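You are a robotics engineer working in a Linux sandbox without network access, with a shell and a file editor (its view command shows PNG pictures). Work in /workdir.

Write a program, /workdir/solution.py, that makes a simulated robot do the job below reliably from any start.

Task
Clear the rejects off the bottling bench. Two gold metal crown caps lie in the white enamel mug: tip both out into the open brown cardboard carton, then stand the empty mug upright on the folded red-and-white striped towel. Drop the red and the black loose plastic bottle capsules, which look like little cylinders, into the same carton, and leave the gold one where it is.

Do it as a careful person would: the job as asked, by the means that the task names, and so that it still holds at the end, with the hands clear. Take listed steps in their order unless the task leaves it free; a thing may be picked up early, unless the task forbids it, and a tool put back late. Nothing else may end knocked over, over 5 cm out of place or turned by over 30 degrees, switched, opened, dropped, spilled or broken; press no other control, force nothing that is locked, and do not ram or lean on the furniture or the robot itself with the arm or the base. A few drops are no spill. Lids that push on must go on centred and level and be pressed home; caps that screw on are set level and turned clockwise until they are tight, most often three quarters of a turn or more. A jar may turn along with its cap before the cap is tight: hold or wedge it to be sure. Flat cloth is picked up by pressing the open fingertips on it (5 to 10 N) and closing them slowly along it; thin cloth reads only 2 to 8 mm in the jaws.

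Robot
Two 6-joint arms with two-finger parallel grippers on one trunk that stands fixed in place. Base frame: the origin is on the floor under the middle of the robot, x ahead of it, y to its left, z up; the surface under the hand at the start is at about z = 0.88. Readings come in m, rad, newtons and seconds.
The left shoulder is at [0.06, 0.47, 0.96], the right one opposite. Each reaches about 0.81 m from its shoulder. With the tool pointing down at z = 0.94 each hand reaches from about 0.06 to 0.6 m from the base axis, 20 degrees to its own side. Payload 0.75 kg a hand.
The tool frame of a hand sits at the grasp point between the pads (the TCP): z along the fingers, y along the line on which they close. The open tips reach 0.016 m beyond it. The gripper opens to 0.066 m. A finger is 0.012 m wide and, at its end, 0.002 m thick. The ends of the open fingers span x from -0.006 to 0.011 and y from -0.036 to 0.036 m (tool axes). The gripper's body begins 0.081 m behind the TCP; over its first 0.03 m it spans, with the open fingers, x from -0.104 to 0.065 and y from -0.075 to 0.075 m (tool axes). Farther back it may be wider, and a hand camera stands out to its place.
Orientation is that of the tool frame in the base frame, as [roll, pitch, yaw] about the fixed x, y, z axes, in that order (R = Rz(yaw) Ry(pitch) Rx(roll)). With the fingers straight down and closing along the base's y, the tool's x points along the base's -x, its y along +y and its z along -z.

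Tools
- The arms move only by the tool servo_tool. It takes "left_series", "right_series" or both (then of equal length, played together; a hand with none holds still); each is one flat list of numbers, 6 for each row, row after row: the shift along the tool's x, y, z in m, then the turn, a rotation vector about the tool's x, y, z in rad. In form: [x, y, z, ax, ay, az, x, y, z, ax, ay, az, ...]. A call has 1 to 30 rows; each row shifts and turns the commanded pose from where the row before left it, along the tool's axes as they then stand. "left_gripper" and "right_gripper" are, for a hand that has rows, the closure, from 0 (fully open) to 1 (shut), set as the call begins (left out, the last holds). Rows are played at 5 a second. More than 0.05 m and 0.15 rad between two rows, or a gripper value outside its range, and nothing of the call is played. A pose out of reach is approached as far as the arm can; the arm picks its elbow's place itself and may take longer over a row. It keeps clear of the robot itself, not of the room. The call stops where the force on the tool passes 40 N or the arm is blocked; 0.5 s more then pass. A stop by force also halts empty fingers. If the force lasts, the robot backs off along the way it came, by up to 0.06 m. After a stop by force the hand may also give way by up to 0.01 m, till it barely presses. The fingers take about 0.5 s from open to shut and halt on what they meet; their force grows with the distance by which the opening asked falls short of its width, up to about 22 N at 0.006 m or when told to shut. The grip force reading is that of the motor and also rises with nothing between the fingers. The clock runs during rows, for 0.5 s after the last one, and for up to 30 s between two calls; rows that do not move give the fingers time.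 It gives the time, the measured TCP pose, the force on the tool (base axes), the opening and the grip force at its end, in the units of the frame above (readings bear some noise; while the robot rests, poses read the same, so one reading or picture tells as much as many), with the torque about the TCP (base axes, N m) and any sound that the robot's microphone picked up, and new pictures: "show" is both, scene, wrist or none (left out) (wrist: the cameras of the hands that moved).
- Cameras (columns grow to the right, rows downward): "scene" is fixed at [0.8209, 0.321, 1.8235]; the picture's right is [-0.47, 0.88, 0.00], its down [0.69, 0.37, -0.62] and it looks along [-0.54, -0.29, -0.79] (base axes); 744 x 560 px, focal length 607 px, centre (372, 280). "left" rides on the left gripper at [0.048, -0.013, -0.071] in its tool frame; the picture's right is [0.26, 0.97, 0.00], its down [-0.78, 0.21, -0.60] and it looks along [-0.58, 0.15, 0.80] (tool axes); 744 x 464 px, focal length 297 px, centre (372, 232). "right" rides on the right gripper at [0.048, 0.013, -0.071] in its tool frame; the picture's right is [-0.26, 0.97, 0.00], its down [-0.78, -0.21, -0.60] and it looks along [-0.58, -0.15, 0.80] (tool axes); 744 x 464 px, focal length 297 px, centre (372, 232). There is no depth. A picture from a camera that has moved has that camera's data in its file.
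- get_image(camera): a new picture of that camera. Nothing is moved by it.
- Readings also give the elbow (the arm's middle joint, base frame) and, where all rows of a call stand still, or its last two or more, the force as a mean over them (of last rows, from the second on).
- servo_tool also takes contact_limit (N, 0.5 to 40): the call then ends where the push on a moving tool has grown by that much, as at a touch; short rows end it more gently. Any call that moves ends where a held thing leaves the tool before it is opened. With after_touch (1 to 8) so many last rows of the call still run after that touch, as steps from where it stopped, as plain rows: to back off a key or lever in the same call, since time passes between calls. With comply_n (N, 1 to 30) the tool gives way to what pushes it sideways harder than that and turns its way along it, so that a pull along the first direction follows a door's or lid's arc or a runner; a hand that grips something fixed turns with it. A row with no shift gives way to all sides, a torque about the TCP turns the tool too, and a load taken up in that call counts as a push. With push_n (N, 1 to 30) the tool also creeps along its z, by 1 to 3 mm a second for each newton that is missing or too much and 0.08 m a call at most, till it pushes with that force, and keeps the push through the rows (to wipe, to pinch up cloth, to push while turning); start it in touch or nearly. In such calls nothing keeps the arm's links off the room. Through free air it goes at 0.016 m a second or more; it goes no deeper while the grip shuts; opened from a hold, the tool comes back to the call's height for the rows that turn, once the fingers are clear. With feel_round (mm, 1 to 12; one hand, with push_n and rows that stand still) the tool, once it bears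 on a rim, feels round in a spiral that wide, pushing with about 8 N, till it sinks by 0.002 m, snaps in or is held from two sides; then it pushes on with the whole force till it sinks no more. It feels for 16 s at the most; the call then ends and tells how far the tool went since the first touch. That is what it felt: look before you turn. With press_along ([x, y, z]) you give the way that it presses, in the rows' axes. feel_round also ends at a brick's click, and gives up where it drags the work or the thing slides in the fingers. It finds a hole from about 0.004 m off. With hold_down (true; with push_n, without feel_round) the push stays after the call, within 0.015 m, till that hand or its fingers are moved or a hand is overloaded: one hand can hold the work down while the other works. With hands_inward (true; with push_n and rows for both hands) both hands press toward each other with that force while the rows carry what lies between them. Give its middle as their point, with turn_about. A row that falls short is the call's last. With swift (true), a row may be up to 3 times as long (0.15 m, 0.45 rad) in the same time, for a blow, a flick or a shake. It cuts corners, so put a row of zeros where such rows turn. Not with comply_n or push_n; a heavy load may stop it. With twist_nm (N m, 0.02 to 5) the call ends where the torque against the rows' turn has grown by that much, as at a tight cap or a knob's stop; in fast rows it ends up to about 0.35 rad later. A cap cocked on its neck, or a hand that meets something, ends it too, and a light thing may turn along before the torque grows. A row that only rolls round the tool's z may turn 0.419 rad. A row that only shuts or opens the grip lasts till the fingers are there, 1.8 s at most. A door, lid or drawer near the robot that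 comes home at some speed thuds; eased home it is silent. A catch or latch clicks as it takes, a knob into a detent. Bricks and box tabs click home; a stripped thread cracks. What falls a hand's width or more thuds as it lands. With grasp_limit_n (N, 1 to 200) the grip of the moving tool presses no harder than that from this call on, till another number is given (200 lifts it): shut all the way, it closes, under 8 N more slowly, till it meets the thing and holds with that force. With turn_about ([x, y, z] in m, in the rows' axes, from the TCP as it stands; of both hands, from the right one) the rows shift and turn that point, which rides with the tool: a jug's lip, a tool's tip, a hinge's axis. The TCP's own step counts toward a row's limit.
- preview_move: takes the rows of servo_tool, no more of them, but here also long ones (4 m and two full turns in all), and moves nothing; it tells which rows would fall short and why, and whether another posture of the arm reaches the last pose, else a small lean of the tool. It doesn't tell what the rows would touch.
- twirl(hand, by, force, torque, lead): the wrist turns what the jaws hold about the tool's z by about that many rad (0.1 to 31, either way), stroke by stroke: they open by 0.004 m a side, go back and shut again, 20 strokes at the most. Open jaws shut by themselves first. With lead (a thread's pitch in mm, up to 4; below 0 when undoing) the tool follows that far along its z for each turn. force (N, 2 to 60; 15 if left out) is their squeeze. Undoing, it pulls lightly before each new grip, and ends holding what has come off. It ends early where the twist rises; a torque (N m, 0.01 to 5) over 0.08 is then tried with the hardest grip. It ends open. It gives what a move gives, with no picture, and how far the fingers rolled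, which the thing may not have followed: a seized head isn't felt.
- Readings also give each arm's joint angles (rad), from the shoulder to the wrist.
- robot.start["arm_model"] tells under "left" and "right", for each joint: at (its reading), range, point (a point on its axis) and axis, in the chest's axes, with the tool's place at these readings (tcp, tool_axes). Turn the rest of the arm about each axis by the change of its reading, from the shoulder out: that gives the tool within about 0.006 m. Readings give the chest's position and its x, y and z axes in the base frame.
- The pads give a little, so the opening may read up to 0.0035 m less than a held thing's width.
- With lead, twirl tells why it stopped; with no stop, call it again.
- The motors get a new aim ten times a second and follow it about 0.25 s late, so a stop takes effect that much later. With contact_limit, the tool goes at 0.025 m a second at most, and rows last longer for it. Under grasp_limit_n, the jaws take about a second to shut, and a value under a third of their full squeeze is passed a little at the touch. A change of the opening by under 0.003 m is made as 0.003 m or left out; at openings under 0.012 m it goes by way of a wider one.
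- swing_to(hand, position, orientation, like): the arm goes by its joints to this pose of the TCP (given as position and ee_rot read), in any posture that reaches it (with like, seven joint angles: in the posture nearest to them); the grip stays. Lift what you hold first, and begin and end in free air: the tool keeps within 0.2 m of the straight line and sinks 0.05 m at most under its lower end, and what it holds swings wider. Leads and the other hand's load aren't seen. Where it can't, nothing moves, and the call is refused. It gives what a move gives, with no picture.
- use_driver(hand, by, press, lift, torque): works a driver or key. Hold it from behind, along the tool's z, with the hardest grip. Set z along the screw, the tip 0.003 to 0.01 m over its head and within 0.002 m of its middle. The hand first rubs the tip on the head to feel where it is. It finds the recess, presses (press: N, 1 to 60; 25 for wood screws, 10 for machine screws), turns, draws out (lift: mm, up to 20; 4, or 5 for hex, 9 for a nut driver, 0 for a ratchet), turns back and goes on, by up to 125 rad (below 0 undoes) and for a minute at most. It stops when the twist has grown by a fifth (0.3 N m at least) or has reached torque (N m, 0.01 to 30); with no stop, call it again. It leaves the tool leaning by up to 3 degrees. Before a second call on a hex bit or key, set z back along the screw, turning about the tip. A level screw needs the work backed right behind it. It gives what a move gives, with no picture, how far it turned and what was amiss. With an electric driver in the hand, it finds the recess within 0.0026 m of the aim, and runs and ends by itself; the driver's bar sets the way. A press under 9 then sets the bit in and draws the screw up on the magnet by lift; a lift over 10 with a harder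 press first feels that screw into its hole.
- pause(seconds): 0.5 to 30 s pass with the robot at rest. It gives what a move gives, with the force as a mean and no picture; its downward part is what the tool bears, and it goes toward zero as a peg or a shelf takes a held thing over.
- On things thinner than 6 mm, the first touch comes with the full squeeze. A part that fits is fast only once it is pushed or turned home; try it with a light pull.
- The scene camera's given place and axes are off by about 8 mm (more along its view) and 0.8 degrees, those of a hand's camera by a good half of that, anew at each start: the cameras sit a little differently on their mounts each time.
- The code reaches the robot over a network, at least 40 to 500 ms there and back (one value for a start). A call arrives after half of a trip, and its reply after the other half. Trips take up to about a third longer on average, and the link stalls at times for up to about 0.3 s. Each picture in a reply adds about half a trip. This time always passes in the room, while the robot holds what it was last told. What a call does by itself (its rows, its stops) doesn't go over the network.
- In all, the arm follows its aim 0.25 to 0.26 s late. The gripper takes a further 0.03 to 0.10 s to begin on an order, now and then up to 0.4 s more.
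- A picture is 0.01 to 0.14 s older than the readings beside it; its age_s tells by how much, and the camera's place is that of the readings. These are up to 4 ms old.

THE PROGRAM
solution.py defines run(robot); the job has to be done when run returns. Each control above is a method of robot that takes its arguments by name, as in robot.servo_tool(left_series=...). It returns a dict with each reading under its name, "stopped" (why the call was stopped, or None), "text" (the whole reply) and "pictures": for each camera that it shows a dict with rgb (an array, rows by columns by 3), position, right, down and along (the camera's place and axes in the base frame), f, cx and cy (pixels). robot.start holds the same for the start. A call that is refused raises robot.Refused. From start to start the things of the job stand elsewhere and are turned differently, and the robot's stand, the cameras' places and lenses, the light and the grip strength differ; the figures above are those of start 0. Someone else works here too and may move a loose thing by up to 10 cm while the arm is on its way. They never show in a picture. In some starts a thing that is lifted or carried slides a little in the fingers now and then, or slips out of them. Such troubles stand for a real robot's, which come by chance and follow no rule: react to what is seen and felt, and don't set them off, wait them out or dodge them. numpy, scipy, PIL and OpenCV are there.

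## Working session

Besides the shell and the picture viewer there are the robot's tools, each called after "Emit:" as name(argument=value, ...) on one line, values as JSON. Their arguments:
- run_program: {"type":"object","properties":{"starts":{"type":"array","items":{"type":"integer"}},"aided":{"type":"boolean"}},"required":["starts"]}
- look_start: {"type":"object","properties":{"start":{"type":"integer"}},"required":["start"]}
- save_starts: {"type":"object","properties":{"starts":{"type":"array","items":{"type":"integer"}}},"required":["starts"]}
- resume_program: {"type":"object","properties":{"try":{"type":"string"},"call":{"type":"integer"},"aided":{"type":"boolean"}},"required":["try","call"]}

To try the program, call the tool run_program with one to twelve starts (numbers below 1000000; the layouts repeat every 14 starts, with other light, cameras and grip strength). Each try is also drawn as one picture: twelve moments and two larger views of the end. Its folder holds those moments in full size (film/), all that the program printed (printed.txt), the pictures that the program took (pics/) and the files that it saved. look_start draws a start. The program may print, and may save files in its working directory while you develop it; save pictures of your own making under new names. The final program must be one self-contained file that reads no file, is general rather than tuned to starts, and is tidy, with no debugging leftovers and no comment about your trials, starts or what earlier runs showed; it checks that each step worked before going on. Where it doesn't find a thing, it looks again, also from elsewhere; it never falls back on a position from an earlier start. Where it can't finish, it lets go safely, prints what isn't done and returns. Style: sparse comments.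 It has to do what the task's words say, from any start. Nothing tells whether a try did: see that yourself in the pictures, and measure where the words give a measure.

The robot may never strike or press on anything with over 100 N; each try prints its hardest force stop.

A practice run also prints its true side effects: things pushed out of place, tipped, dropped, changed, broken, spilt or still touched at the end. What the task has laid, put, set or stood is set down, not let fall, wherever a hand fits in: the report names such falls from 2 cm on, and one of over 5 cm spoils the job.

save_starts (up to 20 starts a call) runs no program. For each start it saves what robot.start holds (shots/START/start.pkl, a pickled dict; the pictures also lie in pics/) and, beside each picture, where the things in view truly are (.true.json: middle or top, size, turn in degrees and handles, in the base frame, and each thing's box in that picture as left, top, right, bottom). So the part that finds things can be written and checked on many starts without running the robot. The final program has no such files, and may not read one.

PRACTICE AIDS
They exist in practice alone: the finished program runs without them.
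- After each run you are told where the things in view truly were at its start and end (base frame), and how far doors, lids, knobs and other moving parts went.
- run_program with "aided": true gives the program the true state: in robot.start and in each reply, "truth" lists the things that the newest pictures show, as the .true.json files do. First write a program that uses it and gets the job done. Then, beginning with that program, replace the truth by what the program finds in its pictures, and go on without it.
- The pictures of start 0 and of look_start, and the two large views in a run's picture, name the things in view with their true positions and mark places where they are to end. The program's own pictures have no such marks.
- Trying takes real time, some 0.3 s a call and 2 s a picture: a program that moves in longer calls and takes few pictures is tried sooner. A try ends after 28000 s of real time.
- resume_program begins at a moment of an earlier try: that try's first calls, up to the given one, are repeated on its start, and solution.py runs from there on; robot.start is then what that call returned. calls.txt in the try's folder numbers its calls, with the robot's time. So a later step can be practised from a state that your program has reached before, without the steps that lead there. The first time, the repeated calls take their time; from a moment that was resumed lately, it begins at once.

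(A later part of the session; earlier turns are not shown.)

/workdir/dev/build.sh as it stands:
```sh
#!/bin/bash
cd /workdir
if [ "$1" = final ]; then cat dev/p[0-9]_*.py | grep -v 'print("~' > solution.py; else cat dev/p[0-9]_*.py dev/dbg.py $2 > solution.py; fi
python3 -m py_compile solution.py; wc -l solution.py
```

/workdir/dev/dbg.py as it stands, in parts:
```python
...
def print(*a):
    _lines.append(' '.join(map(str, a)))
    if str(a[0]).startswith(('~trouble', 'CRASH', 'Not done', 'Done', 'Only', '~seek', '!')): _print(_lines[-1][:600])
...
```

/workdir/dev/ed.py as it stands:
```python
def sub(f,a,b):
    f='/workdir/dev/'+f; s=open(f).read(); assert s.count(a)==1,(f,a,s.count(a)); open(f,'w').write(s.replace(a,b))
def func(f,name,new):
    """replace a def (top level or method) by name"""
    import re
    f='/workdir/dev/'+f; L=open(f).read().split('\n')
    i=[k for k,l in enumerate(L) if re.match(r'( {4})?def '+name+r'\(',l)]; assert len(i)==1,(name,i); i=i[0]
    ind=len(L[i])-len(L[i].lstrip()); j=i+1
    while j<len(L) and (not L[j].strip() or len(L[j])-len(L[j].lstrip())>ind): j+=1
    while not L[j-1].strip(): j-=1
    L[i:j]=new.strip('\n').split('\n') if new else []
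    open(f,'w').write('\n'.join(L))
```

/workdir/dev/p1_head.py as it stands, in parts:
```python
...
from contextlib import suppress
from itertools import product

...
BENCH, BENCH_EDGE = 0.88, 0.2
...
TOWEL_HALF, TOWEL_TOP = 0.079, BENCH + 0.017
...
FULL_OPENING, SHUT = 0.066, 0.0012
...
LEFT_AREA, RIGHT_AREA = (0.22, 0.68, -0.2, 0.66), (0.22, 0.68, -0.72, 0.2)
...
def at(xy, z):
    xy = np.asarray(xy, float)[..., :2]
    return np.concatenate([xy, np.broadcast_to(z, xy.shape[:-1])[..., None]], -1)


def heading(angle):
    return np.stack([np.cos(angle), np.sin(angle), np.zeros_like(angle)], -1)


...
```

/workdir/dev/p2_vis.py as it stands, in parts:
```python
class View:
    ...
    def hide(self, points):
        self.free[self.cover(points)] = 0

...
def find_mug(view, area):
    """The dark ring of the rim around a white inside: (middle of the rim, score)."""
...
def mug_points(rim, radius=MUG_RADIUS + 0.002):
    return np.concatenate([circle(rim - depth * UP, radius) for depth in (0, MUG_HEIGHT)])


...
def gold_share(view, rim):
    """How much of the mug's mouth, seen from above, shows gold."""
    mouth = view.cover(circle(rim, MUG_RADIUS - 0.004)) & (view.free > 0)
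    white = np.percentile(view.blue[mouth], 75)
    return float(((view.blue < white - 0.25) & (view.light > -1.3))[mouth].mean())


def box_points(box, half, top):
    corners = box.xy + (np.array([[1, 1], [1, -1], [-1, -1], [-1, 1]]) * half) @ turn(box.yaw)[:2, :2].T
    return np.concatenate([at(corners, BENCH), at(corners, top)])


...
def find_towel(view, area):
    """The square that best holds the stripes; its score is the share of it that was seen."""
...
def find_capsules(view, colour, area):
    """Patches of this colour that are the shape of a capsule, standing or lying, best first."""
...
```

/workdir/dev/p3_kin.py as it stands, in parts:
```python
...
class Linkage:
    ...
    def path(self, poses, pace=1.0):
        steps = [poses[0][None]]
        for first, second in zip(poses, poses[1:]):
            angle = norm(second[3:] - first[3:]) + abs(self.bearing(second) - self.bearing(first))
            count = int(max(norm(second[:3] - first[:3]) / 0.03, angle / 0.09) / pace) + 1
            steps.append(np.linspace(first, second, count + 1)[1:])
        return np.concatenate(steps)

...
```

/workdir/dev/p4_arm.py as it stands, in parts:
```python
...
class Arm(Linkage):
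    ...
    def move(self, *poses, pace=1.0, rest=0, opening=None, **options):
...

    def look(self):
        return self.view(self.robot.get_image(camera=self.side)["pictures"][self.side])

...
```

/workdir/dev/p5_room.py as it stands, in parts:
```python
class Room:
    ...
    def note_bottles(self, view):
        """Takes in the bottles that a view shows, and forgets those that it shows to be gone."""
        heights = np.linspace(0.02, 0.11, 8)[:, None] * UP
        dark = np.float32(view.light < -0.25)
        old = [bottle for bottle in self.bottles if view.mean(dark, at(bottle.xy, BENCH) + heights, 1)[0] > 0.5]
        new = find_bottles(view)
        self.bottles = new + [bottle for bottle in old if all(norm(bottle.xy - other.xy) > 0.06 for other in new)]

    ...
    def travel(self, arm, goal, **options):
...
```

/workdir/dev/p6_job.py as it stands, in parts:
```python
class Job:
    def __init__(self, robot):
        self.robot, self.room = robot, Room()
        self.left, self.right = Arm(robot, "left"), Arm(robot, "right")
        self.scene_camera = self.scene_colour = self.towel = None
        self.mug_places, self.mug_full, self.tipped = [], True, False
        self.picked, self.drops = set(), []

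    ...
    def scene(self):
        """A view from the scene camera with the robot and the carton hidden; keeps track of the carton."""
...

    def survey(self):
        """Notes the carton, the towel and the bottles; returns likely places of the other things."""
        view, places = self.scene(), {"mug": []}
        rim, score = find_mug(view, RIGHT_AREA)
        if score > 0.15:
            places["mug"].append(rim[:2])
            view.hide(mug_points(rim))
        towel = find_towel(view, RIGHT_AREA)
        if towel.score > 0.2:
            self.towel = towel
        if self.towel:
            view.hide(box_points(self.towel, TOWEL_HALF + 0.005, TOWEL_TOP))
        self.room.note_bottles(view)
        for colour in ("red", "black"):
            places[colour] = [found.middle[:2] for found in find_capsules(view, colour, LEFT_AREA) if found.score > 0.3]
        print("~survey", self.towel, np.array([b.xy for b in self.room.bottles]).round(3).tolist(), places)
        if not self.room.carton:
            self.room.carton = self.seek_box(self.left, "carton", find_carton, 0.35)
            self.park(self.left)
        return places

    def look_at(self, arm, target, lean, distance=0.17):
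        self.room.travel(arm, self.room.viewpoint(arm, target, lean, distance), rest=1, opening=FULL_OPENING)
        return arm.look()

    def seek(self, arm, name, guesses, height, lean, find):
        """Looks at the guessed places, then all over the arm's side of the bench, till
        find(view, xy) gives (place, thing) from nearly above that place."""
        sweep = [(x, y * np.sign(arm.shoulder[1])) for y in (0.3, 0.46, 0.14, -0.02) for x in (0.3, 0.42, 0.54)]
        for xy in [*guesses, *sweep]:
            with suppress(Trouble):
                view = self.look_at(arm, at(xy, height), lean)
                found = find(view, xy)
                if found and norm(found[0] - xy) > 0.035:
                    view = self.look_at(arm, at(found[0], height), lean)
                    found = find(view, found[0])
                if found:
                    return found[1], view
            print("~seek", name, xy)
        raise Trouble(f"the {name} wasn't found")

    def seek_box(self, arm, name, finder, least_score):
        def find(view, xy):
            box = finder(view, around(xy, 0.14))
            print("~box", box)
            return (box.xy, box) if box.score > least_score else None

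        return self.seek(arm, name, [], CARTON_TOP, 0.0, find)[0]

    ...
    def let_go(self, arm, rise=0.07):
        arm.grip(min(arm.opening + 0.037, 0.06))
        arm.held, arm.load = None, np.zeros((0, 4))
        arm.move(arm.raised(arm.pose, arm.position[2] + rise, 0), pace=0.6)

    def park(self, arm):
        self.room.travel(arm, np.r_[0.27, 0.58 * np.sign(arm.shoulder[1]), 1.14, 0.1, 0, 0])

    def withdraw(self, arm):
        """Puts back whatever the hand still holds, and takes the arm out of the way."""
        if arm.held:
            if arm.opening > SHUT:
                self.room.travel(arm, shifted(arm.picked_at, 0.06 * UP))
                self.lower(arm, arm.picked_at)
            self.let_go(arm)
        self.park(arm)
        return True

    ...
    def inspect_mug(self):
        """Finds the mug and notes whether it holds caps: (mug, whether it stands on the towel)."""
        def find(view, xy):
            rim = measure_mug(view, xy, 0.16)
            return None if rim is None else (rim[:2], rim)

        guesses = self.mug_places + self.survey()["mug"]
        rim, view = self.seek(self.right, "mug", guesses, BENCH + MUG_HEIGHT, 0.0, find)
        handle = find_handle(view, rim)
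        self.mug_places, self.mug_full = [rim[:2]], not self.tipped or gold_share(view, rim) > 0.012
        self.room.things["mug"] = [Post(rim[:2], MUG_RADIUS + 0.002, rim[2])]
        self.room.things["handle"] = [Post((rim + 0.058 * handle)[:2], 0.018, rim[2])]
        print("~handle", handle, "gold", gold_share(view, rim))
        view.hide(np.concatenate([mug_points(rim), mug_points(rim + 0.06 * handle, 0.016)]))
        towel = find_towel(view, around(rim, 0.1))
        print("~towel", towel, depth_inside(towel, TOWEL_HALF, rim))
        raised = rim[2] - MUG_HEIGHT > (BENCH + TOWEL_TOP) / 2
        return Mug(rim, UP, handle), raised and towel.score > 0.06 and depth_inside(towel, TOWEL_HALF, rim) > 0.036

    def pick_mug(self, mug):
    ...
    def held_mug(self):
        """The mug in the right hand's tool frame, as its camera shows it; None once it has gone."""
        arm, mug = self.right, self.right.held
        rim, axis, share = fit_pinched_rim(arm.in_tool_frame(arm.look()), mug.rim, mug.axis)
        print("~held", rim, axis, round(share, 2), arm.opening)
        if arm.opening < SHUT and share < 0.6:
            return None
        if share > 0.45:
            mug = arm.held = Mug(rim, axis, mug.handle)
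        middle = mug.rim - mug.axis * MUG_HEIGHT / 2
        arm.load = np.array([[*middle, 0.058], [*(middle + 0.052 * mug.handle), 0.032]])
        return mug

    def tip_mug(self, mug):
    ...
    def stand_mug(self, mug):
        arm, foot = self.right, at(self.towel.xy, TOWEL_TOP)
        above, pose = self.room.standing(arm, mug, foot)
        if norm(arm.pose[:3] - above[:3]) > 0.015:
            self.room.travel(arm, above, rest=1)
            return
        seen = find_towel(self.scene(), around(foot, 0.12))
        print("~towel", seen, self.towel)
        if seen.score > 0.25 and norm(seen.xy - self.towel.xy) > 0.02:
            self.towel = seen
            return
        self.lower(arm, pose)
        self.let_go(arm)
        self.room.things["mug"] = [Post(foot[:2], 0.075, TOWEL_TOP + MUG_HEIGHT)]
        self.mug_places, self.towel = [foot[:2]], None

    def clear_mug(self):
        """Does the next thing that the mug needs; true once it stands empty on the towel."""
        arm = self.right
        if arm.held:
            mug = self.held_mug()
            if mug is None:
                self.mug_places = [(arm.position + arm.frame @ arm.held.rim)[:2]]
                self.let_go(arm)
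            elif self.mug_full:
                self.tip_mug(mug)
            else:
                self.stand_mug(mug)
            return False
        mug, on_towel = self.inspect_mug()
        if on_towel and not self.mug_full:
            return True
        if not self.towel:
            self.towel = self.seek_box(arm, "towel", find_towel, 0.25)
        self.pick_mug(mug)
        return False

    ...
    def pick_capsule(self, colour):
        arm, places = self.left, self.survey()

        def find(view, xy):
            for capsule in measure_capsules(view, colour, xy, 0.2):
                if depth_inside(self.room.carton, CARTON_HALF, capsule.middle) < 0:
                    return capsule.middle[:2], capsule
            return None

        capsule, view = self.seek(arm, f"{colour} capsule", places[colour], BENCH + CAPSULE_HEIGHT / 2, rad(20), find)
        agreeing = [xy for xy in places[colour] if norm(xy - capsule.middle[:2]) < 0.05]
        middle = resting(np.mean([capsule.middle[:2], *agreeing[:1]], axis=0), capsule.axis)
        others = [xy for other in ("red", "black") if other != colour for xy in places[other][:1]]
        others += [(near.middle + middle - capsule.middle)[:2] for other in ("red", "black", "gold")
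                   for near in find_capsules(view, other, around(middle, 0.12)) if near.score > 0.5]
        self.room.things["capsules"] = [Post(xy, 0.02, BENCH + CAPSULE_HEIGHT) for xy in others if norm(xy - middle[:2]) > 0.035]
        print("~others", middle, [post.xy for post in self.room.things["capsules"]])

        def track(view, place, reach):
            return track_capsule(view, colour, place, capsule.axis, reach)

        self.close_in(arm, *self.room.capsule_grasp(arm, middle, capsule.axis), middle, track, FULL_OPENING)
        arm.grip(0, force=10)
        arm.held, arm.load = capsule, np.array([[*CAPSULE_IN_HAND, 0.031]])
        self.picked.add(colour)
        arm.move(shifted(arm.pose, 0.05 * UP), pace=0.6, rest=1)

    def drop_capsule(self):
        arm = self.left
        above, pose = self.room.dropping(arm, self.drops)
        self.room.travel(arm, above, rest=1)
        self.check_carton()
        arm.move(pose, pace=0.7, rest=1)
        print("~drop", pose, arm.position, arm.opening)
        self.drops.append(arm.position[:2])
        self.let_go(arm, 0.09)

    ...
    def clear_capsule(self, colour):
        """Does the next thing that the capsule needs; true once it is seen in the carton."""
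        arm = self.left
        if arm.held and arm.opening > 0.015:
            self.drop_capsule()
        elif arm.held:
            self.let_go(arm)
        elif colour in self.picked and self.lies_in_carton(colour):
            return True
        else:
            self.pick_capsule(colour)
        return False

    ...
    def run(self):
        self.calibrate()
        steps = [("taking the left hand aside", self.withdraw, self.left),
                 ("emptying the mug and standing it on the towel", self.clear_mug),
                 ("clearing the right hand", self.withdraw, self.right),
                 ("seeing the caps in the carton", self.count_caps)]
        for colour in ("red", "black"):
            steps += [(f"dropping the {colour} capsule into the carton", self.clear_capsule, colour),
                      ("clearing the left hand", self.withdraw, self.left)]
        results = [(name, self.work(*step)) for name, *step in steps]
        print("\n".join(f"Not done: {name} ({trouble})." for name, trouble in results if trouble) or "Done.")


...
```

Emit:
run_program(starts=[134,135,136], aided=true)

```text
start 134: the program ran to its end; ended at 226 s after 145 calls; force stops 0; side effects: none; picture: runs/014_start134/film.png
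truly, at the start (base frame, m): enamel mug middle [0.4, -0.242, 0.92], turned -90.0 degrees; empty waste carton middle [0.361, 0.012, 0.935], turned 95.0 degrees; crown cap middle [0.4, -0.21, 0.887], turned -90.0 degrees; folded tea towel middle [0.366, -0.46, 0.888], turned 60.0 degrees; shrink capsule middle [0.445, 0.197, 0.905], turned 171.0 degrees; shrink capsule middle [0.367, 0.238, 0.905], turned 99.0 degrees; corked bottle middle [0.59, 0.503, 1.03], turned -90.0 degrees; new cork middle [0.582, 0.608, 0.908], turned -34.0 degrees; shrink capsule middle [0.59, 0.343, 0.905], turned -90.0 degrees; juice bottle middle [0.59, -0.247, 0.995], turned -90.0 degrees; wooden box lid middle [0.59, -0.577, 0.885], turned -90.0 degrees; new cork middle [0.582, 0.653, 0.908], turned -87.0 degrees; corked bottle middle [0.575, 0.173, 1.03], turned -90.0 degrees; new cork middle [0.582, 0.698, 0.908], turned -140.0 degrees; new cork middle [0.638, 0.608, 0.908], turned 125.0 degrees
truly, at the end (base frame, m): enamel mug middle [0.36, -0.47, 0.937], turned -148.0 degrees; empty waste carton middle [0.361, 0.012, 0.935], turned 95.0 degrees; crown cap middle [0.296, 0.011, 0.887], turned -53.0 degrees; crown cap middle [0.3, -0.025, 0.887], turned -79.0 degrees; folded tea towel middle [0.366, -0.46, 0.888], turned 60.0 degrees; shrink capsule middle [0.387, -0.026, 0.902], turned -137.0 degrees; shrink capsule middle [0.341, -0.05, 0.902], turned 120.0 degrees; corked bottle middle [0.59, 0.503, 1.03], turned -90.0 degrees; house wine bottle middle [0.58, 0.803, 1.03], turned -90.0 degrees; wooden box lid middle [0.59, -0.577, 0.885], turned -90.0 degrees; cork tray middle [0.61, 0.653, 0.891], turned -90.0 degrees; new cork middle [0.638, 0.608, 0.908], turned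 125.0 degrees; stoppers drawer middle [0.445, -0.64, 0.745], slid to 0.0 (shut 0.0, open 0.315); new cork middle [0.638, 0.653, 0.908], turned -9.0 degrees
truly, parts that move: sprung label roller slides from 0 (shut) to 22 (open) mm: -0 at the start, -0 to -0 on the way, -0 at the end; labeller roller arm turns from 0 (shut) to 52 (open) degrees: 0 at the start, 0 to 0 on the way, 0 at the end; labeller turntable turns from 0 (shut) to 360 (open) degrees: 0 at the start, 0 to 0 on the way, 0 at the end; stoppers drawer slides from 0 (shut) to 315 (open) mm: 0 at the start, 0 to 0 on the way, 0 at the end; cloths drawer slides from 0 (shut) to 315 (open) mm: 0 at the start, 0 to 0 on the way, 0 at the end
!slip right 0.0
!slip left 0.0
Done.

start 135: the program ran to its end; ended at 276 s after 154 calls; force stops 0; side effects: none; picture: runs/014_start135/film.png
truly, at the start (base frame, m): enamel mug middle [0.45, -0.271, 0.92], turned -90.0 degrees; empty waste carton middle [0.428, -0.042, 0.935], turned 83.0 degrees; crown cap middle [0.45, -0.239, 0.887], turned -90.0 degrees; folded tea towel middle [0.452, -0.556, 0.888], turned 140.0 degrees; shrink capsule middle [0.475, 0.28, 0.905], turned -34.0 degrees; shrink capsule middle [0.535, 0.266, 0.905], turned -78.0 degrees; corked bottle middle [0.64, 0.474, 1.03], turned -90.0 degrees; new cork middle [0.632, 0.579, 0.908], turned -34.0 degrees; juice bottle middle [0.64, -0.276, 0.995], turned -90.0 degrees; new cork middle [0.632, 0.624, 0.908], turned -87.0 degrees; shrink capsule middle [0.64, 0.314, 0.905], turned -90.0 degrees
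truly, at the end (base frame, m): enamel mug middle [0.443, -0.559, 0.937], turned -168.0 degrees; empty waste carton middle [0.428, -0.042, 0.935], turned 83.0 degrees; crown cap middle [0.472, 0.032, 0.887], turned -175.0 degrees; crown cap middle [0.488, -0.082, 0.887], turned 18.0 degrees; folded tea towel middle [0.452, -0.556, 0.888], turned 140.0 degrees; shrink capsule middle [0.426, 0.011, 0.902], turned 16.0 degrees; shrink capsule middle [0.418, -0.106, 0.902], turned -78.0 degrees; corked bottle middle [0.64, 0.474, 1.03], turned -90.0 degrees; house wine bottle middle [0.63, 0.774, 1.03], turned -90.0 degrees
truly, parts that move: cloths drawer slides from 0 (shut) to 315 (open) mm: 0 at the start, 0 to 0 on the way, 0 at the end; ribbon drawer slides from 0 (shut) to 315 (open) mm: 0 at the start, 0 to 0 on the way, 0 at the end; sprung label roller slides from 0 (shut) to 22 (open) mm: -0 at the start, -0 to -0 on the way, -0 at the end; labeller roller arm turns from 0 (shut) to 52 (open) degrees: 0 at the start, 0 to 0 on the way, 0 at the end; labeller turntable turns from 0 (shut) to 360 (open) degrees: 0 at the start, 0 to 0 on the way, 0 at the end; bottle labeller crank turns from 0 (shut) to 360 (open) degrees: 0 at the start, 0 to 0 on the way, 0 at the end
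!slip right 0.0
!slip left 0.0
~seek black capsule [0.24  0.455]
Done.

start 136: the program ran to its end; ended at 245 s after 150 calls; force stops 0; side effects: none; picture: runs/014_start136/film.png
truly, at the start (base frame, m): enamel mug middle [0.37, -0.215, 0.92], turned -90.0 degrees; empty waste carton middle [0.364, -0.02, 0.935], turned 179.0 degrees; crown cap middle [0.37, -0.183, 0.887], turned -90.0 degrees; crown cap middle [0.37, -0.217, 0.887], turned -90.0 degrees; folded tea towel middle [0.343, -0.542, 0.888], turned 15.0 degrees; shrink capsule middle [0.424, 0.24, 0.905], turned -24.0 degrees; shrink capsule middle [0.342, 0.35, 0.905], turned -96.0 degrees; corked bottle middle [0.56, 0.53, 1.03], turned -90.0 degrees; shrink capsule middle [0.56, 0.37, 0.905], turned -90.0 degrees; wooden box lid middle [0.56, -0.55, 0.885], turned -90.0 degrees; new cork middle [0.552, 0.635, 0.908], turned -34.0 degrees; corked bottle middle [0.545, 0.2, 1.03], turned -90.0 degrees; juice bottle middle [0.56, -0.22, 0.995], turned -90.0 degrees; new cork middle [0.552, 0.68, 0.908], turned -87.0 degrees; new cork middle [0.608, 0.635, 0.908], turned 125.0 degrees; new cork middle [0.552, 0.725, 0.908], turned -140.0 degrees
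truly, at the end (base frame, m): enamel mug middle [0.338, -0.54, 0.937], turned -167.0 degrees; empty waste carton middle [0.364, -0.02, 0.935], turned 179.0 degrees; crown cap middle [0.459, -0.086, 0.887], turned 118.0 degrees; crown cap middle [0.346, -0.017, 0.887], turned 83.0 degrees; folded tea towel middle [0.343, -0.542, 0.888], turned 15.0 degrees; shrink capsule middle [0.387, 0.024, 0.902], turned -61.0 degrees; shrink capsule middle [0.295, 0.031, 0.902], turned -139.0 degrees; wooden box lid middle [0.56, -0.55, 0.885], turned -90.0 degrees; shrink capsule middle [0.56, 0.37, 0.905], turned -90.0 degrees; stoppers drawer middle [0.445, -0.69, 0.745], slid to 0.0 (shut 0.0, open 0.315)
truly, parts that move: ribbon drawer slides from 0 (shut) to 315 (open) mm: 0 at the start, 0 to 0 on the way, 0 at the end; sprung label roller slides from 0 (shut) to 22 (open) mm: -0 at the start, -0 to -0 on the way, -0 at the end; labeller roller arm turns from 0 (shut) to 52 (open) degrees: 0 at the start, 0 to 0 on the way, 0 at the end; stoppers drawer slides from 0 (shut) to 315 (open) mm: 0 at the start, 0 to 0 on the way, 0 at the end
!slip right 0.0
!slip left 0.0
Done.
```

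```bash
cd /workdir; python3 - <<'E'
import sys; sys.path.insert(0,'dev')
from ed import *
sub('p1_head.py','from itertools import product','from itertools import chain, product')
sub('p4_arm.py','''    def look(self):''','''    def holds(self, least=SHUT):
        """Whether the fingers, given time to shut, still have something between them."""
        self.move(rest=3, opening=0.0)
        return self.opening > least

    def look(self):''')
sub('p6_job.py','''        self.mug_places, self.mug_full, self.tipped = [], True, False
''','''        self.places, self.mug_left_at, self.mug_full, self.tipped = {}, [], True, False
''')
func('p6_job.py','survey','''    def survey(self):
        """With the arms aside, notes the carton, the towel, the bottles and likely places of the rest."""
        for arm in (self.left, self.right):
            with suppress(Trouble):
                self.park(arm)
        view, self.places = self.scene(), {"mug": []}
        rim, score = find_mug(view, RIGHT_AREA)
        if score > 0.15:
            self.places["mug"].append(rim[:2])
            view.hide(mug_points(rim))
        towel = find_towel(view, RIGHT_AREA)
        self.towel = towel if towel.score > 0.2 else None
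        if self.towel:
            view.hide(box_points(towel, TOWEL_HALF + 0.005, TOWEL_TOP))
        self.room.note_bottles(view)
        for colour in ("red", "black"):
            self.places[colour] = [found.middle[:2] for found in find_capsules(view, colour, LEFT_AREA) if found.score > 0.3]
        print("~survey", self.towel, np.array([b.xy for b in self.room.bottles]).round(3).tolist(), self.places)
        if not self.room.carton:
            self.room.carton = self.seek_box(self.left, "carton", find_carton, 0.35)
            self.park(self.left)

    def guesses(self, name):
        for count in (1, 3):
            self.survey()
            yield from self.places[name][:count]
''')
sub('p6_job.py','for xy in [*guesses, *sweep]:','for xy in chain(guesses, sweep):')
func('p6_job.py','park','''    def park(self, arm):
        aside = np.r_[0.27, 0.58 * np.sign(arm.shoulder[1]), 1.14, 0.1, 0, 0]
        if not np.allclose(arm.pose, aside):
            self.room.travel(arm, aside)
''')
sub('p6_job.py','''            if arm.opening > SHUT:
''','''            if arm.holds():
''')
sub('p6_job.py','''        guesses = self.mug_places + self.survey()["mug"]
''','''        guesses, self.mug_left_at = chain(self.mug_left_at, self.guesses("mug")), []
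''')
sub('p6_job.py','''        self.mug_places, self.mug_full = [rim[:2]], not self.tipped or gold_share(view, rim) > 0.012
''','''        self.mug_full = not self.tipped or gold_share(view, rim) > 0.012
''')
sub('p6_job.py','''as its camera shows it; None once it has gone."""''','''as its camera shows it."""''')
sub('p6_job.py','''        if arm.opening < SHUT and share < 0.6:
            return None
''','')
sub('p6_job.py','self.mug_places, self.towel = [foot[:2]], None','self.mug_left_at, self.towel = [foot[:2]], None')
func('p6_job.py','clear_mug','''    def clear_mug(self):
        """Does the next thing that the mug needs; true once it stands empty on the towel."""
        arm = self.right
        if arm.held and not arm.holds():
            self.mug_left_at = [(arm.position + arm.frame @ arm.held.rim)[:2]]
            self.let_go(arm)
        elif arm.held and self.mug_full:
            self.tip_mug(self.held_mug())
        elif arm.held:
            self.stand_mug(self.held_mug())
        else:
            mug, on_towel = self.inspect_mug()
            if on_towel and not self.mug_full:
                return True
            if not self.towel:
                self.survey()
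            self.towel = self.towel or self.seek_box(arm, "towel", find_towel, 0.25)
            self.pick_mug(mug)
        return False
''')
sub('p6_job.py','''        arm, places = self.left, self.survey()

''','''        arm = self.left

''')
sub('p6_job.py','''f"{colour} capsule", places[colour], BENCH''','''f"{colour} capsule", self.guesses(colour), BENCH''')
sub('p6_job.py','for xy in places[colour] if','for xy in self.places[colour] if')
sub('p6_job.py','for xy in places[other][:1]','for xy in self.places[other][:1]')
sub('p6_job.py','if arm.held and arm.opening > 0.015:','if arm.held and arm.holds(0.015):')
sub('p6_job.py','''        steps = [("taking the left hand aside", self.withdraw, self.left),
                 ("emptying''','''        steps = [("emptying''')
E
cat > dev/f2.py <<'E'


# ---- fault injection: stale places (as if the thing was moved after it was seen)
_rng = np.random.default_rng()
_count = {}
def once(key):
    _count[key] = _count.get(key, 0) + 1
    return _count[key] == 1
def jump():
    return heading(_rng.uniform(0, 6.28))[:2] * _rng.uniform(0.05, 0.1)
_guesses = Job.guesses
def _g(self, name):
    for xy in _guesses(self, name):
        if once('g' + name):
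            d = jump(); print('!stale guess', name, d); xy = xy + d
        yield xy
Job.guesses = _g
_pm = Job.pick_mug
def _p(self, mug):
    if once('pm'):
        d = jump(); print('!stale mug', d); mug = mug._replace(rim=mug.rim + at(d, 0))
    return _pm(self, mug)
Job.pick_mug = _p
_sm = Job.stand_mug
def _s(self, mug):
    if once('sm'):
        d = jump(); print('!stale towel', d); self.towel = self.towel._replace(xy=self.towel.xy + d)
    return _sm(self, mug)
Job.stand_mug = _s
_tm = Job.tip_mug
def _t(self, mug):
    if once('tm'):
        d = jump(); print('!stale carton', d); self.room.carton = self.room.carton._replace(xy=self.room.carton.xy + d)
    return _tm(self, mug)
Job.tip_mug = _t
_seek = Job.seek
def _k(self, arm, name, *a):
    thing, view = _seek(self, arm, name, *a)
    if name == 'red capsule' and once('k'):
        d = jump(); print('!stale red', d); thing = thing._replace(middle=thing.middle + at(d, 0))
    return thing, view
Job.seek = _k
E
dev/build.sh dev dev/f2.py
```

```text
1403 solution.py
```

Emit:
run_program(starts=[137,138,139,140], aided=true)

```text
start 137: the program ran to its end; ended at 246 s after 139 calls; force stops 0; side effects: none; picture: runs/015_start137/film.png
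truly, at the start (base frame, m): enamel mug middle [0.4, -0.152, 0.92], turned -90.0 degrees; empty waste carton middle [0.375, 0.12, 0.935], turned -62.0 degrees; crown cap middle [0.4, -0.12, 0.887], turned -90.0 degrees; crown cap middle [0.4, -0.154, 0.887], turned -90.0 degrees; folded tea towel middle [0.41, -0.389, 0.888], turned -91.0 degrees; shrink capsule middle [0.451, 0.34, 0.905], turned 156.0 degrees; shrink capsule middle [0.382, 0.44, 0.905], turned -75.0 degrees; corked bottle middle [0.59, 0.593, 1.03], turned -90.0 degrees; corked bottle middle [0.575, 0.263, 1.03], turned -90.0 degrees; shrink capsule middle [0.59, 0.433, 0.905], turned -90.0 degrees; wooden box lid middle [0.59, -0.487, 0.885], turned -90.0 degrees; new cork middle [0.582, 0.698, 0.908], turned -34.0 degrees
truly, at the end (base frame, m): enamel mug middle [0.397, -0.389, 0.937], turned -158.0 degrees; empty waste carton middle [0.375, 0.12, 0.935], turned -62.0 degrees; crown cap middle [0.347, 0.089, 0.887], turned -77.0 degrees; crown cap middle [0.322, 0.103, 0.891], turned -117.0 degrees; folded tea towel middle [0.41, -0.389, 0.888], turned -91.0 degrees; shrink capsule middle [0.368, 0.12, 0.909], turned -150.0 degrees; shrink capsule middle [0.39, 0.082, 0.909], turned -117.0 degrees; corked bottle middle [0.59, 0.593, 1.03], turned -90.0 degrees; wooden box lid middle [0.59, -0.487, 0.885], turned -90.0 degrees; shrink capsule middle [0.59, 0.433, 0.905], turned -90.0 degrees; stoppers drawer middle [0.445, -0.59, 0.745], slid to 0.0 (shut 0.0, open 0.315); wooden box lid middle [0.58, -0.797, 0.905], turned -89.0 degrees
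truly, parts that move: stoppers drawer slides from 0 (shut) to 315 (open) mm: 0 at the start, 0 to 0 on the way, 0 at the end; sprung label roller slides from 0 (shut) to 22 (open) mm: -0 at the start, -0 to -0 on the way, -0 at the end; labeller roller arm turns from 0 (shut) to 52 (open) degrees: 0 at the start, 0 to 0 on the way, 0 at the end; labeller turntable turns from 0 (shut) to 360 (open) degrees: 0 at the start, 0 to 0 on the way, 0 at the end; ribbon drawer slides from 0 (shut) to 315 (open) mm: 0 at the start, 0 to 0 on the way, 0 at the end
!stale guess mug [-0.018 -0.049]
!stale mug [ 0.043 -0.043]
~trouble: the thing to be picked up isn't where it was
!stale carton [ 0.072 -0.003]
~trouble: the carton isn't where it was
!stale towel [0.03  0.043]
!stale guess red [-0.055  0.045]
!stale red [ 0.045 -0.084]
~trouble: there is no clear way to the capsule
!stale guess black [-0.077 -0.038]
Done.

start 138: the program ran to its end; ended at 263 s after 151 calls; force stops 0; side effects: none; picture: runs/015_start138/film.png
truly, at the start (base frame, m): enamel mug middle [0.45, -0.214, 0.92], turned -90.0 degrees; empty waste carton middle [0.392, -0.034, 0.935], turned 175.0 degrees; crown cap middle [0.45, -0.182, 0.887], turned -90.0 degrees; folded tea towel middle [0.453, -0.526, 0.888], turned 60.0 degrees; shrink capsule middle [0.424, 0.376, 0.905], turned 54.0 degrees; shrink capsule middle [0.5, 0.35, 0.905], turned 2.0 degrees; corked bottle middle [0.64, 0.531, 1.03], turned -90.0 degrees; shrink capsule middle [0.64, 0.371, 0.905], turned -90.0 degrees; wooden box lid middle [0.64, -0.549, 0.885], turned -90.0 degrees; new cork middle [0.632, 0.636, 0.908], turned -34.0 degrees; corked bottle middle [0.625, 0.201, 1.03], turned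 -90.0 degrees
truly, at the end (base frame, m): enamel mug middle [0.444, -0.532, 0.937], turned -179.0 degrees; empty waste carton middle [0.392, -0.034, 0.935], turned 175.0 degrees; crown cap middle [0.427, 0.026, 0.887], turned 144.0 degrees; crown cap middle [0.384, -0.045, 0.887], turned -54.0 degrees; folded tea towel middle [0.453, -0.526, 0.888], turned 60.0 degrees; shrink capsule middle [0.354, 0.021, 0.902], turned 151.0 degrees; shrink capsule middle [0.306, -0.055, 0.902], turned -100.0 degrees; corked bottle middle [0.64, 0.531, 1.03], turned -90.0 degrees
truly, parts that move: cloths drawer slides from 0 (shut) to 315 (open) mm: 0 at the start, 0 to 0 on the way, 0 at the end; sprung label roller slides from 0 (shut) to 22 (open) mm: -0 at the start, -0 to -0 on the way, -0 at the end; labeller roller arm turns from 0 (shut) to 52 (open) degrees: 0 at the start, 0 to 0 on the way, 0 at the end
!stale guess mug [0.026 0.088]
!stale mug [0.03  0.045]
~trouble: the thing to be picked up isn't where it was
!stale carton [-0.061 -0.065]
~trouble: the carton isn't where it was
!stale towel [-0.007  0.067]
!stale guess red [-0.026 -0.046]
!stale red [-0.084 -0.015]
~trouble: the thing to be picked up isn't where it was
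!stale guess black [0.023 0.068]
Done.

start 139: the program ran to its end; ended at 400 s after 255 calls; force stops 0; side effects: mug tipped; mug is still touched; picture: runs/015_start139/film.png
truly, at the start (base frame, m): enamel mug middle [0.4, -0.082, 0.92], turned -90.0 degrees; empty waste carton middle [0.434, 0.136, 0.935], turned 91.0 degrees; crown cap middle [0.4, -0.05, 0.887], turned -90.0 degrees; crown cap middle [0.4, -0.084, 0.887], turned -90.0 degrees; folded tea towel middle [0.343, -0.386, 0.888], turned 37.0 degrees; shrink capsule middle [0.4, 0.363, 0.905], turned -53.0 degrees; shrink capsule middle [0.37, 0.486, 0.905], turned -49.0 degrees; corked bottle middle [0.575, 0.333, 1.03], turned -90.0 degrees; shrink capsule middle [0.59, 0.503, 0.905], turned -90.0 degrees; corked bottle middle [0.59, 0.663, 1.03], turned -90.0 degrees; wooden box lid middle [0.59, -0.417, 0.885], turned -90.0 degrees; ribbon drawer middle [0.445, 0.37, 0.745], slid to 0.0 (shut 0.0, open 0.315)
truly, at the end (base frame, m): enamel mug middle [0.189, -0.329, 0.863], turned -123.0 degrees; empty waste carton middle [0.434, 0.136, 0.935], turned 91.0 degrees; crown cap middle [0.507, 0.102, 0.9], turned -91.0 degrees; crown cap middle [0.502, 0.04, 0.887], turned 82.0 degrees; folded tea towel middle [0.343, -0.386, 0.888], turned 37.0 degrees; shrink capsule middle [0.483, 0.13, 0.902], turned -126.0 degrees; shrink capsule middle [0.407, 0.174, 0.909], turned -91.0 degrees; corked bottle middle [0.59, 0.663, 1.03], turned -90.0 degrees; shrink capsule middle [0.59, 0.503, 0.905], turned -90.0 degrees; wooden box lid middle [0.58, -0.727, 0.905], turned -89.0 degrees; wooden box lid middle [0.58, -0.727, 0.895], turned -91.0 degrees; corked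 bottle middle [0.575, 0.333, 1.03], turned -90.0 degrees; wooden box lid middle [0.58, -0.727, 0.885], turned -89.0 degrees; new cork middle [0.582, 0.768, 0.908], turned -34.0 degrees; stoppers drawer middle [0.445, -0.59, 0.745], slid to 0.0 (shut 0.0, open 0.315); wooden box lid middle [0.59, -0.417, 0.885], turned -90.0 degrees
truly, parts that move: ribbon drawer slides from 0 (shut) to 315 (open) mm: 0 at the start, 0 to 0 on the way, 0 at the end; stoppers drawer slides from 0 (shut) to 315 (open) mm: 0 at the start, 0 to 0 on the way, 0 at the end; cloths drawer slides from 0 (shut) to 315 (open) mm: 0 at the start, 0 to 0 on the way, 0 at the end; bottle labeller crank turns from 0 (shut) to 360 (open) degrees: 0 at the start, 0 to 0 on the way, 0 at the end; sprung label roller slides from 0 (shut) to 22 (open) mm: -0 at the start, -0 to -0 on the way, -0 at the end; labeller roller arm turns from 0 (shut) to 52 (open) degrees: 0 at the start, 0 to 0 on the way, 0 at the end; branding press ram slides from 0 (shut) to 84 (open) mm: -0 at the start, -0 to -0 on the way, -0 at the end; crown capper ram slides from 0 (shut) to 36 (open) mm: 0 at the start, 0 to 0 on the way, 0 at the end
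!stale guess mug [-0.066 -0.068]
!stale mug [ 0.068 -0.007]
~trouble: the thing to be picked up isn't where it was
!stale carton [-0.019 -0.065]
~trouble: the carton isn't where it was
!stale towel [-0.084  0.039]
~seek mug [ 0.256 -0.339]
~seek mug [ 0.322 -0.402]
~seek mug [ 0.322 -0.402]
~seek mug (0.3, -0.3)
~seek mug (0.42, -0.3)
~seek mug (0.54, -0.3)
~seek mug (0.3, -0.46)
~seek mug (0.42, -0.46)
~seek mug (0.54, -0.46)
~seek mug (0.3, -0.14)
~seek mug (0.42, -0.14)
~seek mug (0.54, -0.14)
~seek mug (0.3, 0.02)
~seek mug (0.42, 0.02)
~seek mug (0.54, 0.02)
~trouble: the mug wasn't found
~seek mug [ 0.322 -0.402]
~seek mug [ 0.32 -0.4 ]
~seek mug (0.3, -0.3)
~seek mug (0.42, -0.3)
~seek mug (0.54, -0.3)
~seek mug (0.3, -0.46)
~seek mug (0.42, -0.46)
~seek mug (0.54, -0.46)
~seek mug (0.3, -0.14)
~seek mug (0.42, -0.14)
~seek mug (0.54, -0.14)
~seek mug (0.3, 0.02)
~seek mug (0.42, 0.02)
~seek mug (0.54, 0.02)
~trouble: the mug wasn't found
~seek mug [ 0.322 -0.402]
~seek mug [ 0.322 -0.402]
~seek mug (0.3, -0.3)
~seek mug (0.42, -0.3)
~seek mug (0.54, -0.3)
~seek mug (0.3, -0.46)
~seek mug (0.42, -0.46)
~seek mug (0.54, -0.46)
~seek mug (0.3, -0.14)
~seek mug (0.42, -0.14)
~seek mug (0.54, -0.14)
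~seek mug (0.3, 0.02)
~seek mug (0.42, 0.02)
~seek mug (0.54, 0.02)
~trouble: the mug wasn't found
~seek mug [ 0.322 -0.402]
~seek mug [ 0.322 -0.402]
~seek mug (0.3, -0.3)
~seek mug (0.42, -0.3)
~seek mug (0.54, -0.3)
~seek mug (0.3, -0.46)
~seek mug (0.42, -0.46)
~seek mug (0.54, -0.46)
~seek mug (0.3, -0.14)
~seek mug (0.42, -0.14)
~seek mug (0.54, -0.14)
~seek mug (0.3, 0.02)
~seek mug (0.42, 0.02)
~seek mug (0.54, 0.02)
~trouble: the mug wasn't found
!stale guess red [ 0.04  -0.067]
!stale red [ 0.017 -0.058]
~trouble: the thing to be picked up isn't where it was
!stale guess black [ 0.037 -0.045]
Not done: emptying the mug and standing it on the towel (the mug wasn't found).

start 140: the program ran to its end; ended at 220 s after 137 calls; force stops 0; side effects: none; picture: runs/015_start140/film.png
truly, at the start (base frame, m): enamel mug middle [0.339, -0.165, 0.92], turned -90.0 degrees; empty waste carton middle [0.338, 0.059, 0.935], turned -177.0 degrees; crown cap middle [0.339, -0.133, 0.887], turned -90.0 degrees; crown cap middle [0.339, -0.167, 0.887], turned -90.0 degrees; folded tea towel middle [0.328, -0.448, 0.888], turned -17.0 degrees; shrink capsule middle [0.277, 0.397, 0.905], turned 156.0 degrees; shrink capsule middle [0.444, 0.337, 0.905], turned -2.0 degrees; corked bottle middle [0.529, 0.58, 1.03], turned -90.0 degrees; shrink capsule middle [0.529, 0.42, 0.905], turned -90.0 degrees; corked bottle middle [0.514, 0.25, 1.03], turned -90.0 degrees; wooden box lid middle [0.529, -0.5, 0.885], turned -90.0 degrees; new cork middle [0.521, 0.685, 0.908], turned -34.0 degrees; juice bottle middle [0.529, -0.17, 0.995], turned -90.0 degrees; new cork middle [0.577, 0.685, 0.908], turned 125.0 degrees
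truly, at the end (base frame, m): enamel mug middle [0.319, -0.443, 0.937], turned -149.0 degrees; empty waste carton middle [0.338, 0.059, 0.935], turned -177.0 degrees; crown cap middle [0.338, -0.002, 0.887], turned 50.0 degrees; crown cap middle [0.367, 0.009, 0.889], turned 97.0 degrees; folded tea towel middle [0.328, -0.448, 0.888], turned -17.0 degrees; shrink capsule middle [0.34, 0.063, 0.909], turned 118.0 degrees; shrink capsule middle [0.275, 0.082, 0.902], turned 34.0 degrees; corked bottle middle [0.529, 0.58, 1.03], turned -90.0 degrees; wooden box lid middle [0.529, -0.5, 0.885], turned -90.0 degrees; shrink capsule middle [0.529, 0.42, 0.905], turned -90.0 degrees; wooden box lid middle [0.519, -0.81, 0.905], turned -89.0 degrees; wooden box lid middle [0.519, -0.81, 0.895], turned -91.0 degrees; wooden box lid middle [0.519, -0.81, 0.885], turned -89.0 degrees; corked bottle middle [0.514, 0.25, 1.03], turned -90.0 degrees; stoppers drawer middle [0.445, -0.64, 0.745], slid to 0.0 (shut 0.0, open 0.315)
truly, parts that move: cloths drawer slides from 0 (shut) to 315 (open) mm: 0 at the start, 0 to 0 on the way, 0 at the end; stoppers drawer slides from 0 (shut) to 315 (open) mm: 0 at the start, 0 to 0 on the way, 0 at the end; ribbon drawer slides from 0 (shut) to 315 (open) mm: 0 at the start, 0 to 0 on the way, 0 at the end; corks drawer slides from 0 (shut) to 315 (open) mm: 0 at the start, 0 to 0 on the way, 0 at the end; sprung label roller slides from 0 (shut) to 22 (open) mm: -0 at the start, -0 to -0 on the way, -0 at the end; labeller roller arm turns from 0 (shut) to 52 (open) degrees: 0 at the start, 0 to 0 on the way, 0 at the end
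!stale guess mug [-0.006  0.079]
!stale mug [-0.044 -0.024]
~trouble: the thing to be picked up isn't where it was
!stale carton [-0.075 -0.063]
~trouble: the carton isn't where it was
!stale towel [-0.063  0.05 ]
!stale guess red [-0.043  0.03 ]
!stale red [0.037 0.077]
~trouble: the thing to be picked up isn't where it was
!stale guess black [-0.077  0.005]
Done.
```

```bash
cd /workdir; grep -A32 '^!stale towel' runs/015_start139/log.txt | cut -c1-190; grep -h -B1 '^~towel.*Box.*Box' runs/015*/log.txt | grep towel | cut -c1-200
```

```text
!stale towel [-0.084  0.039]
  #49 t=88.5 r n=21 p=[0.2393, -0.3005, 1.0677] F=[7.7, 8.5, 2.2] op=0.0032 q=[ 1.91 -0.01  1.61  0.18]  
  #50 t=89.8 r n=3 p=[0.2391, -0.3008, 1.0676] F=[7.6, 8.6, 1.6] op=0.0032 q=[ 1.91 -0.01  1.61  0.18]  
  #51 get_image {'camera': 'right'} 
~held [ 0.003 -0.041 -0.013] [ 0.075 -0.    -0.997] 0.76 0.0032
  #52 get_image {'camera': 'scene'} 
~towel Box(xy=array([ 0.335, -0.388]), yaw=0.7330382858376184, score=0.08758659660816193) Box(xy=array([ 0.256, -0.339]), yaw=0.6283185307179586, score=0.7596909999847412)
  #53 t=92.0 r n=4 p=[0.2374, -0.3043, 1.0213] F=[-0.4, 0.5, 4.6] op=0.0032 q=[2.04 0.   1.5  0.17]  
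  #54 t=93.0 r n=2 p=[0.2346, -0.3034, 1.0023] F=[0.9, -0.4, 5.1] op=0.0032 q=[2.1  0.   1.44 0.16]  
  #55 t=94.9 r n=6 p=[0.2349, -0.3029, 0.9749] F=[-0.7, 0.9, 5.1] op=0.0032 q=[2.17 0.   1.34 0.16]  
  #56 t=96.1 r n=3 p=[0.2349, -0.3029, 0.9721] F=[0.0, 0.6, 5.2] op=0.0032 q=[2.18 0.   1.33 0.16]  
~lower [0.    0.    0.009] 5.25
  #57 t=97.4 r n=3 p=[0.2354, -0.3028, 0.9677] F=[-0.4, 1.6, 5.0] op=0.0032 q=[2.18 0.   1.31 0.16]  
~lower [0.001 0.    0.004] 5.2
  #58 t=98.6 r n=3 p=[0.2349, -0.3028, 0.9642] F=[0.4, 0.9, 10.1] op=0.0032 q=[2.2  0.   1.3  0.16]  
~lower [0.    0.    0.001] 9.12
  #59 t=99.9 r n=3 p=[0.2351, -0.3012, 0.963] F=[-0.3, 5.0, 20.2] op=0.0037 q=[2.2  0.   1.29 0.17]  
~lower [ 0.     0.002 -0.   ] 19.87
  #60 t=100.8 r n=1 p=[0.2346, -0.3024, 0.9632] F=[-3.5, 0.9, 4.7] op=0.0035 q=[2.2  0.   1.29 0.16]  
  #61 t=102.8 r n=6 p=[0.2347, -0.3029, 0.9632] F=[-3.5, -0.9, 0.7] op=0.0405 q=[2.2  0.   1.3  0.16]  
  #62 t=104.3 r n=4 p=[0.2346, -0.3036, 1.0242] F=[1.8, -0.1, -8.7] op=0.0405 q=[2.02 0.   1.54 0.16]  
  #63 t=106.0 r n=5 p=[0.2398, -0.3473, 1.1204] F=[0.0, 2.0, -7.7] op=0.066 q=[ 1.79 -0.01  1.81  0.01]  
  #64 get_image {'camera': 'right'} 
~mug [ 0.203 -0.341  0.954] 0.66 0.37 [ 0.203 -0.358  1.188]
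~seek mug [ 0.256 -0.339]
  #65 t=109.7 r n=14 p=[0.2661, -0.5778, 1.136] F=[-7.2, 4.9, -8.1] op=0.066 q=[ 1.75  0.    1.74 -0.  ]  
  #66 get_image {'camera': 'scene'} 
~survey Box(xy=array([ 0.34 , -0.377]), yaw=0.6283185307179586, score=0.4000191390514374) [[0.576, 0.338], [0.584, -0.082], [0.58, 0.658], [0.592, 0.018]] {'mug': [array([ 0.322, -0.402])], 
  #67 t=114.6 r n=11 p=[0.3003, -0.4073, 1.1252] F=[-8.7, -3.4, -8.7] op=0.066 q=[ 1.7  -0.    1.78  0.  ]  
  #68 get_image {'camera': 'right'} 
~seek mug [ 0.322 -0.402]
  #69 t=117.5 r n=10 p=[0.2677, -0.5785, 1.136] F=[-3.8, 2.5, -7.3] op=0.066 q=[ 1.74  0.    1.75 -0.  ]  
  #70 get_image {'camera': 'scene'} 
~towel Box(xy=array([ 0.413, -0.39 ]), yaw=0.0, score=0.2562089264392853) Box(xy=array([ 0.442, -0.347]), yaw=0.0, score=0.7814452648162842)
~towel Box(xy=array([ 0.413, -0.39 ]), yaw=0.0, score=0.4643486738204956) Box(xy=array([ 0.413, -0.39 ]), yaw=0.0, score=0.2562089264392853)
~towel Box(xy=array([ 0.46 , -0.529]), yaw=1.0471975511965976, score=0.6880673766136169) Box(xy=array([ 0.454, -0.461]), yaw=1.0471975511965976, score=0.7413982152938843)
~towel Box(xy=array([ 0.461, -0.529]), yaw=1.0471975511965976, score=0.4842936396598816) Box(xy=array([ 0.46 , -0.529]), yaw=1.0471975511965976, score=0.6880673766136169)
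~towel Box(xy=array([ 0.335, -0.388]), yaw=0.7330382858376184, score=0.08758659660816193) Box(xy=array([ 0.256, -0.339]), yaw=0.6283185307179586, score=0.7596909999847412)
~towel Box(xy=array([ 0.327, -0.446]), yaw=1.2566370614359172, score=0.28310298919677734) Box(xy=array([ 0.264, -0.397]), yaw=1.2566370614359172, score=0.8016113638877869)
~towel Box(xy=array([ 0.328, -0.445]), yaw=1.2566370614359172, score=0.32985827326774597) Box(xy=array([ 0.327, -0.446]), yaw=1.2566370614359172, score=0.28310298919677734)
```

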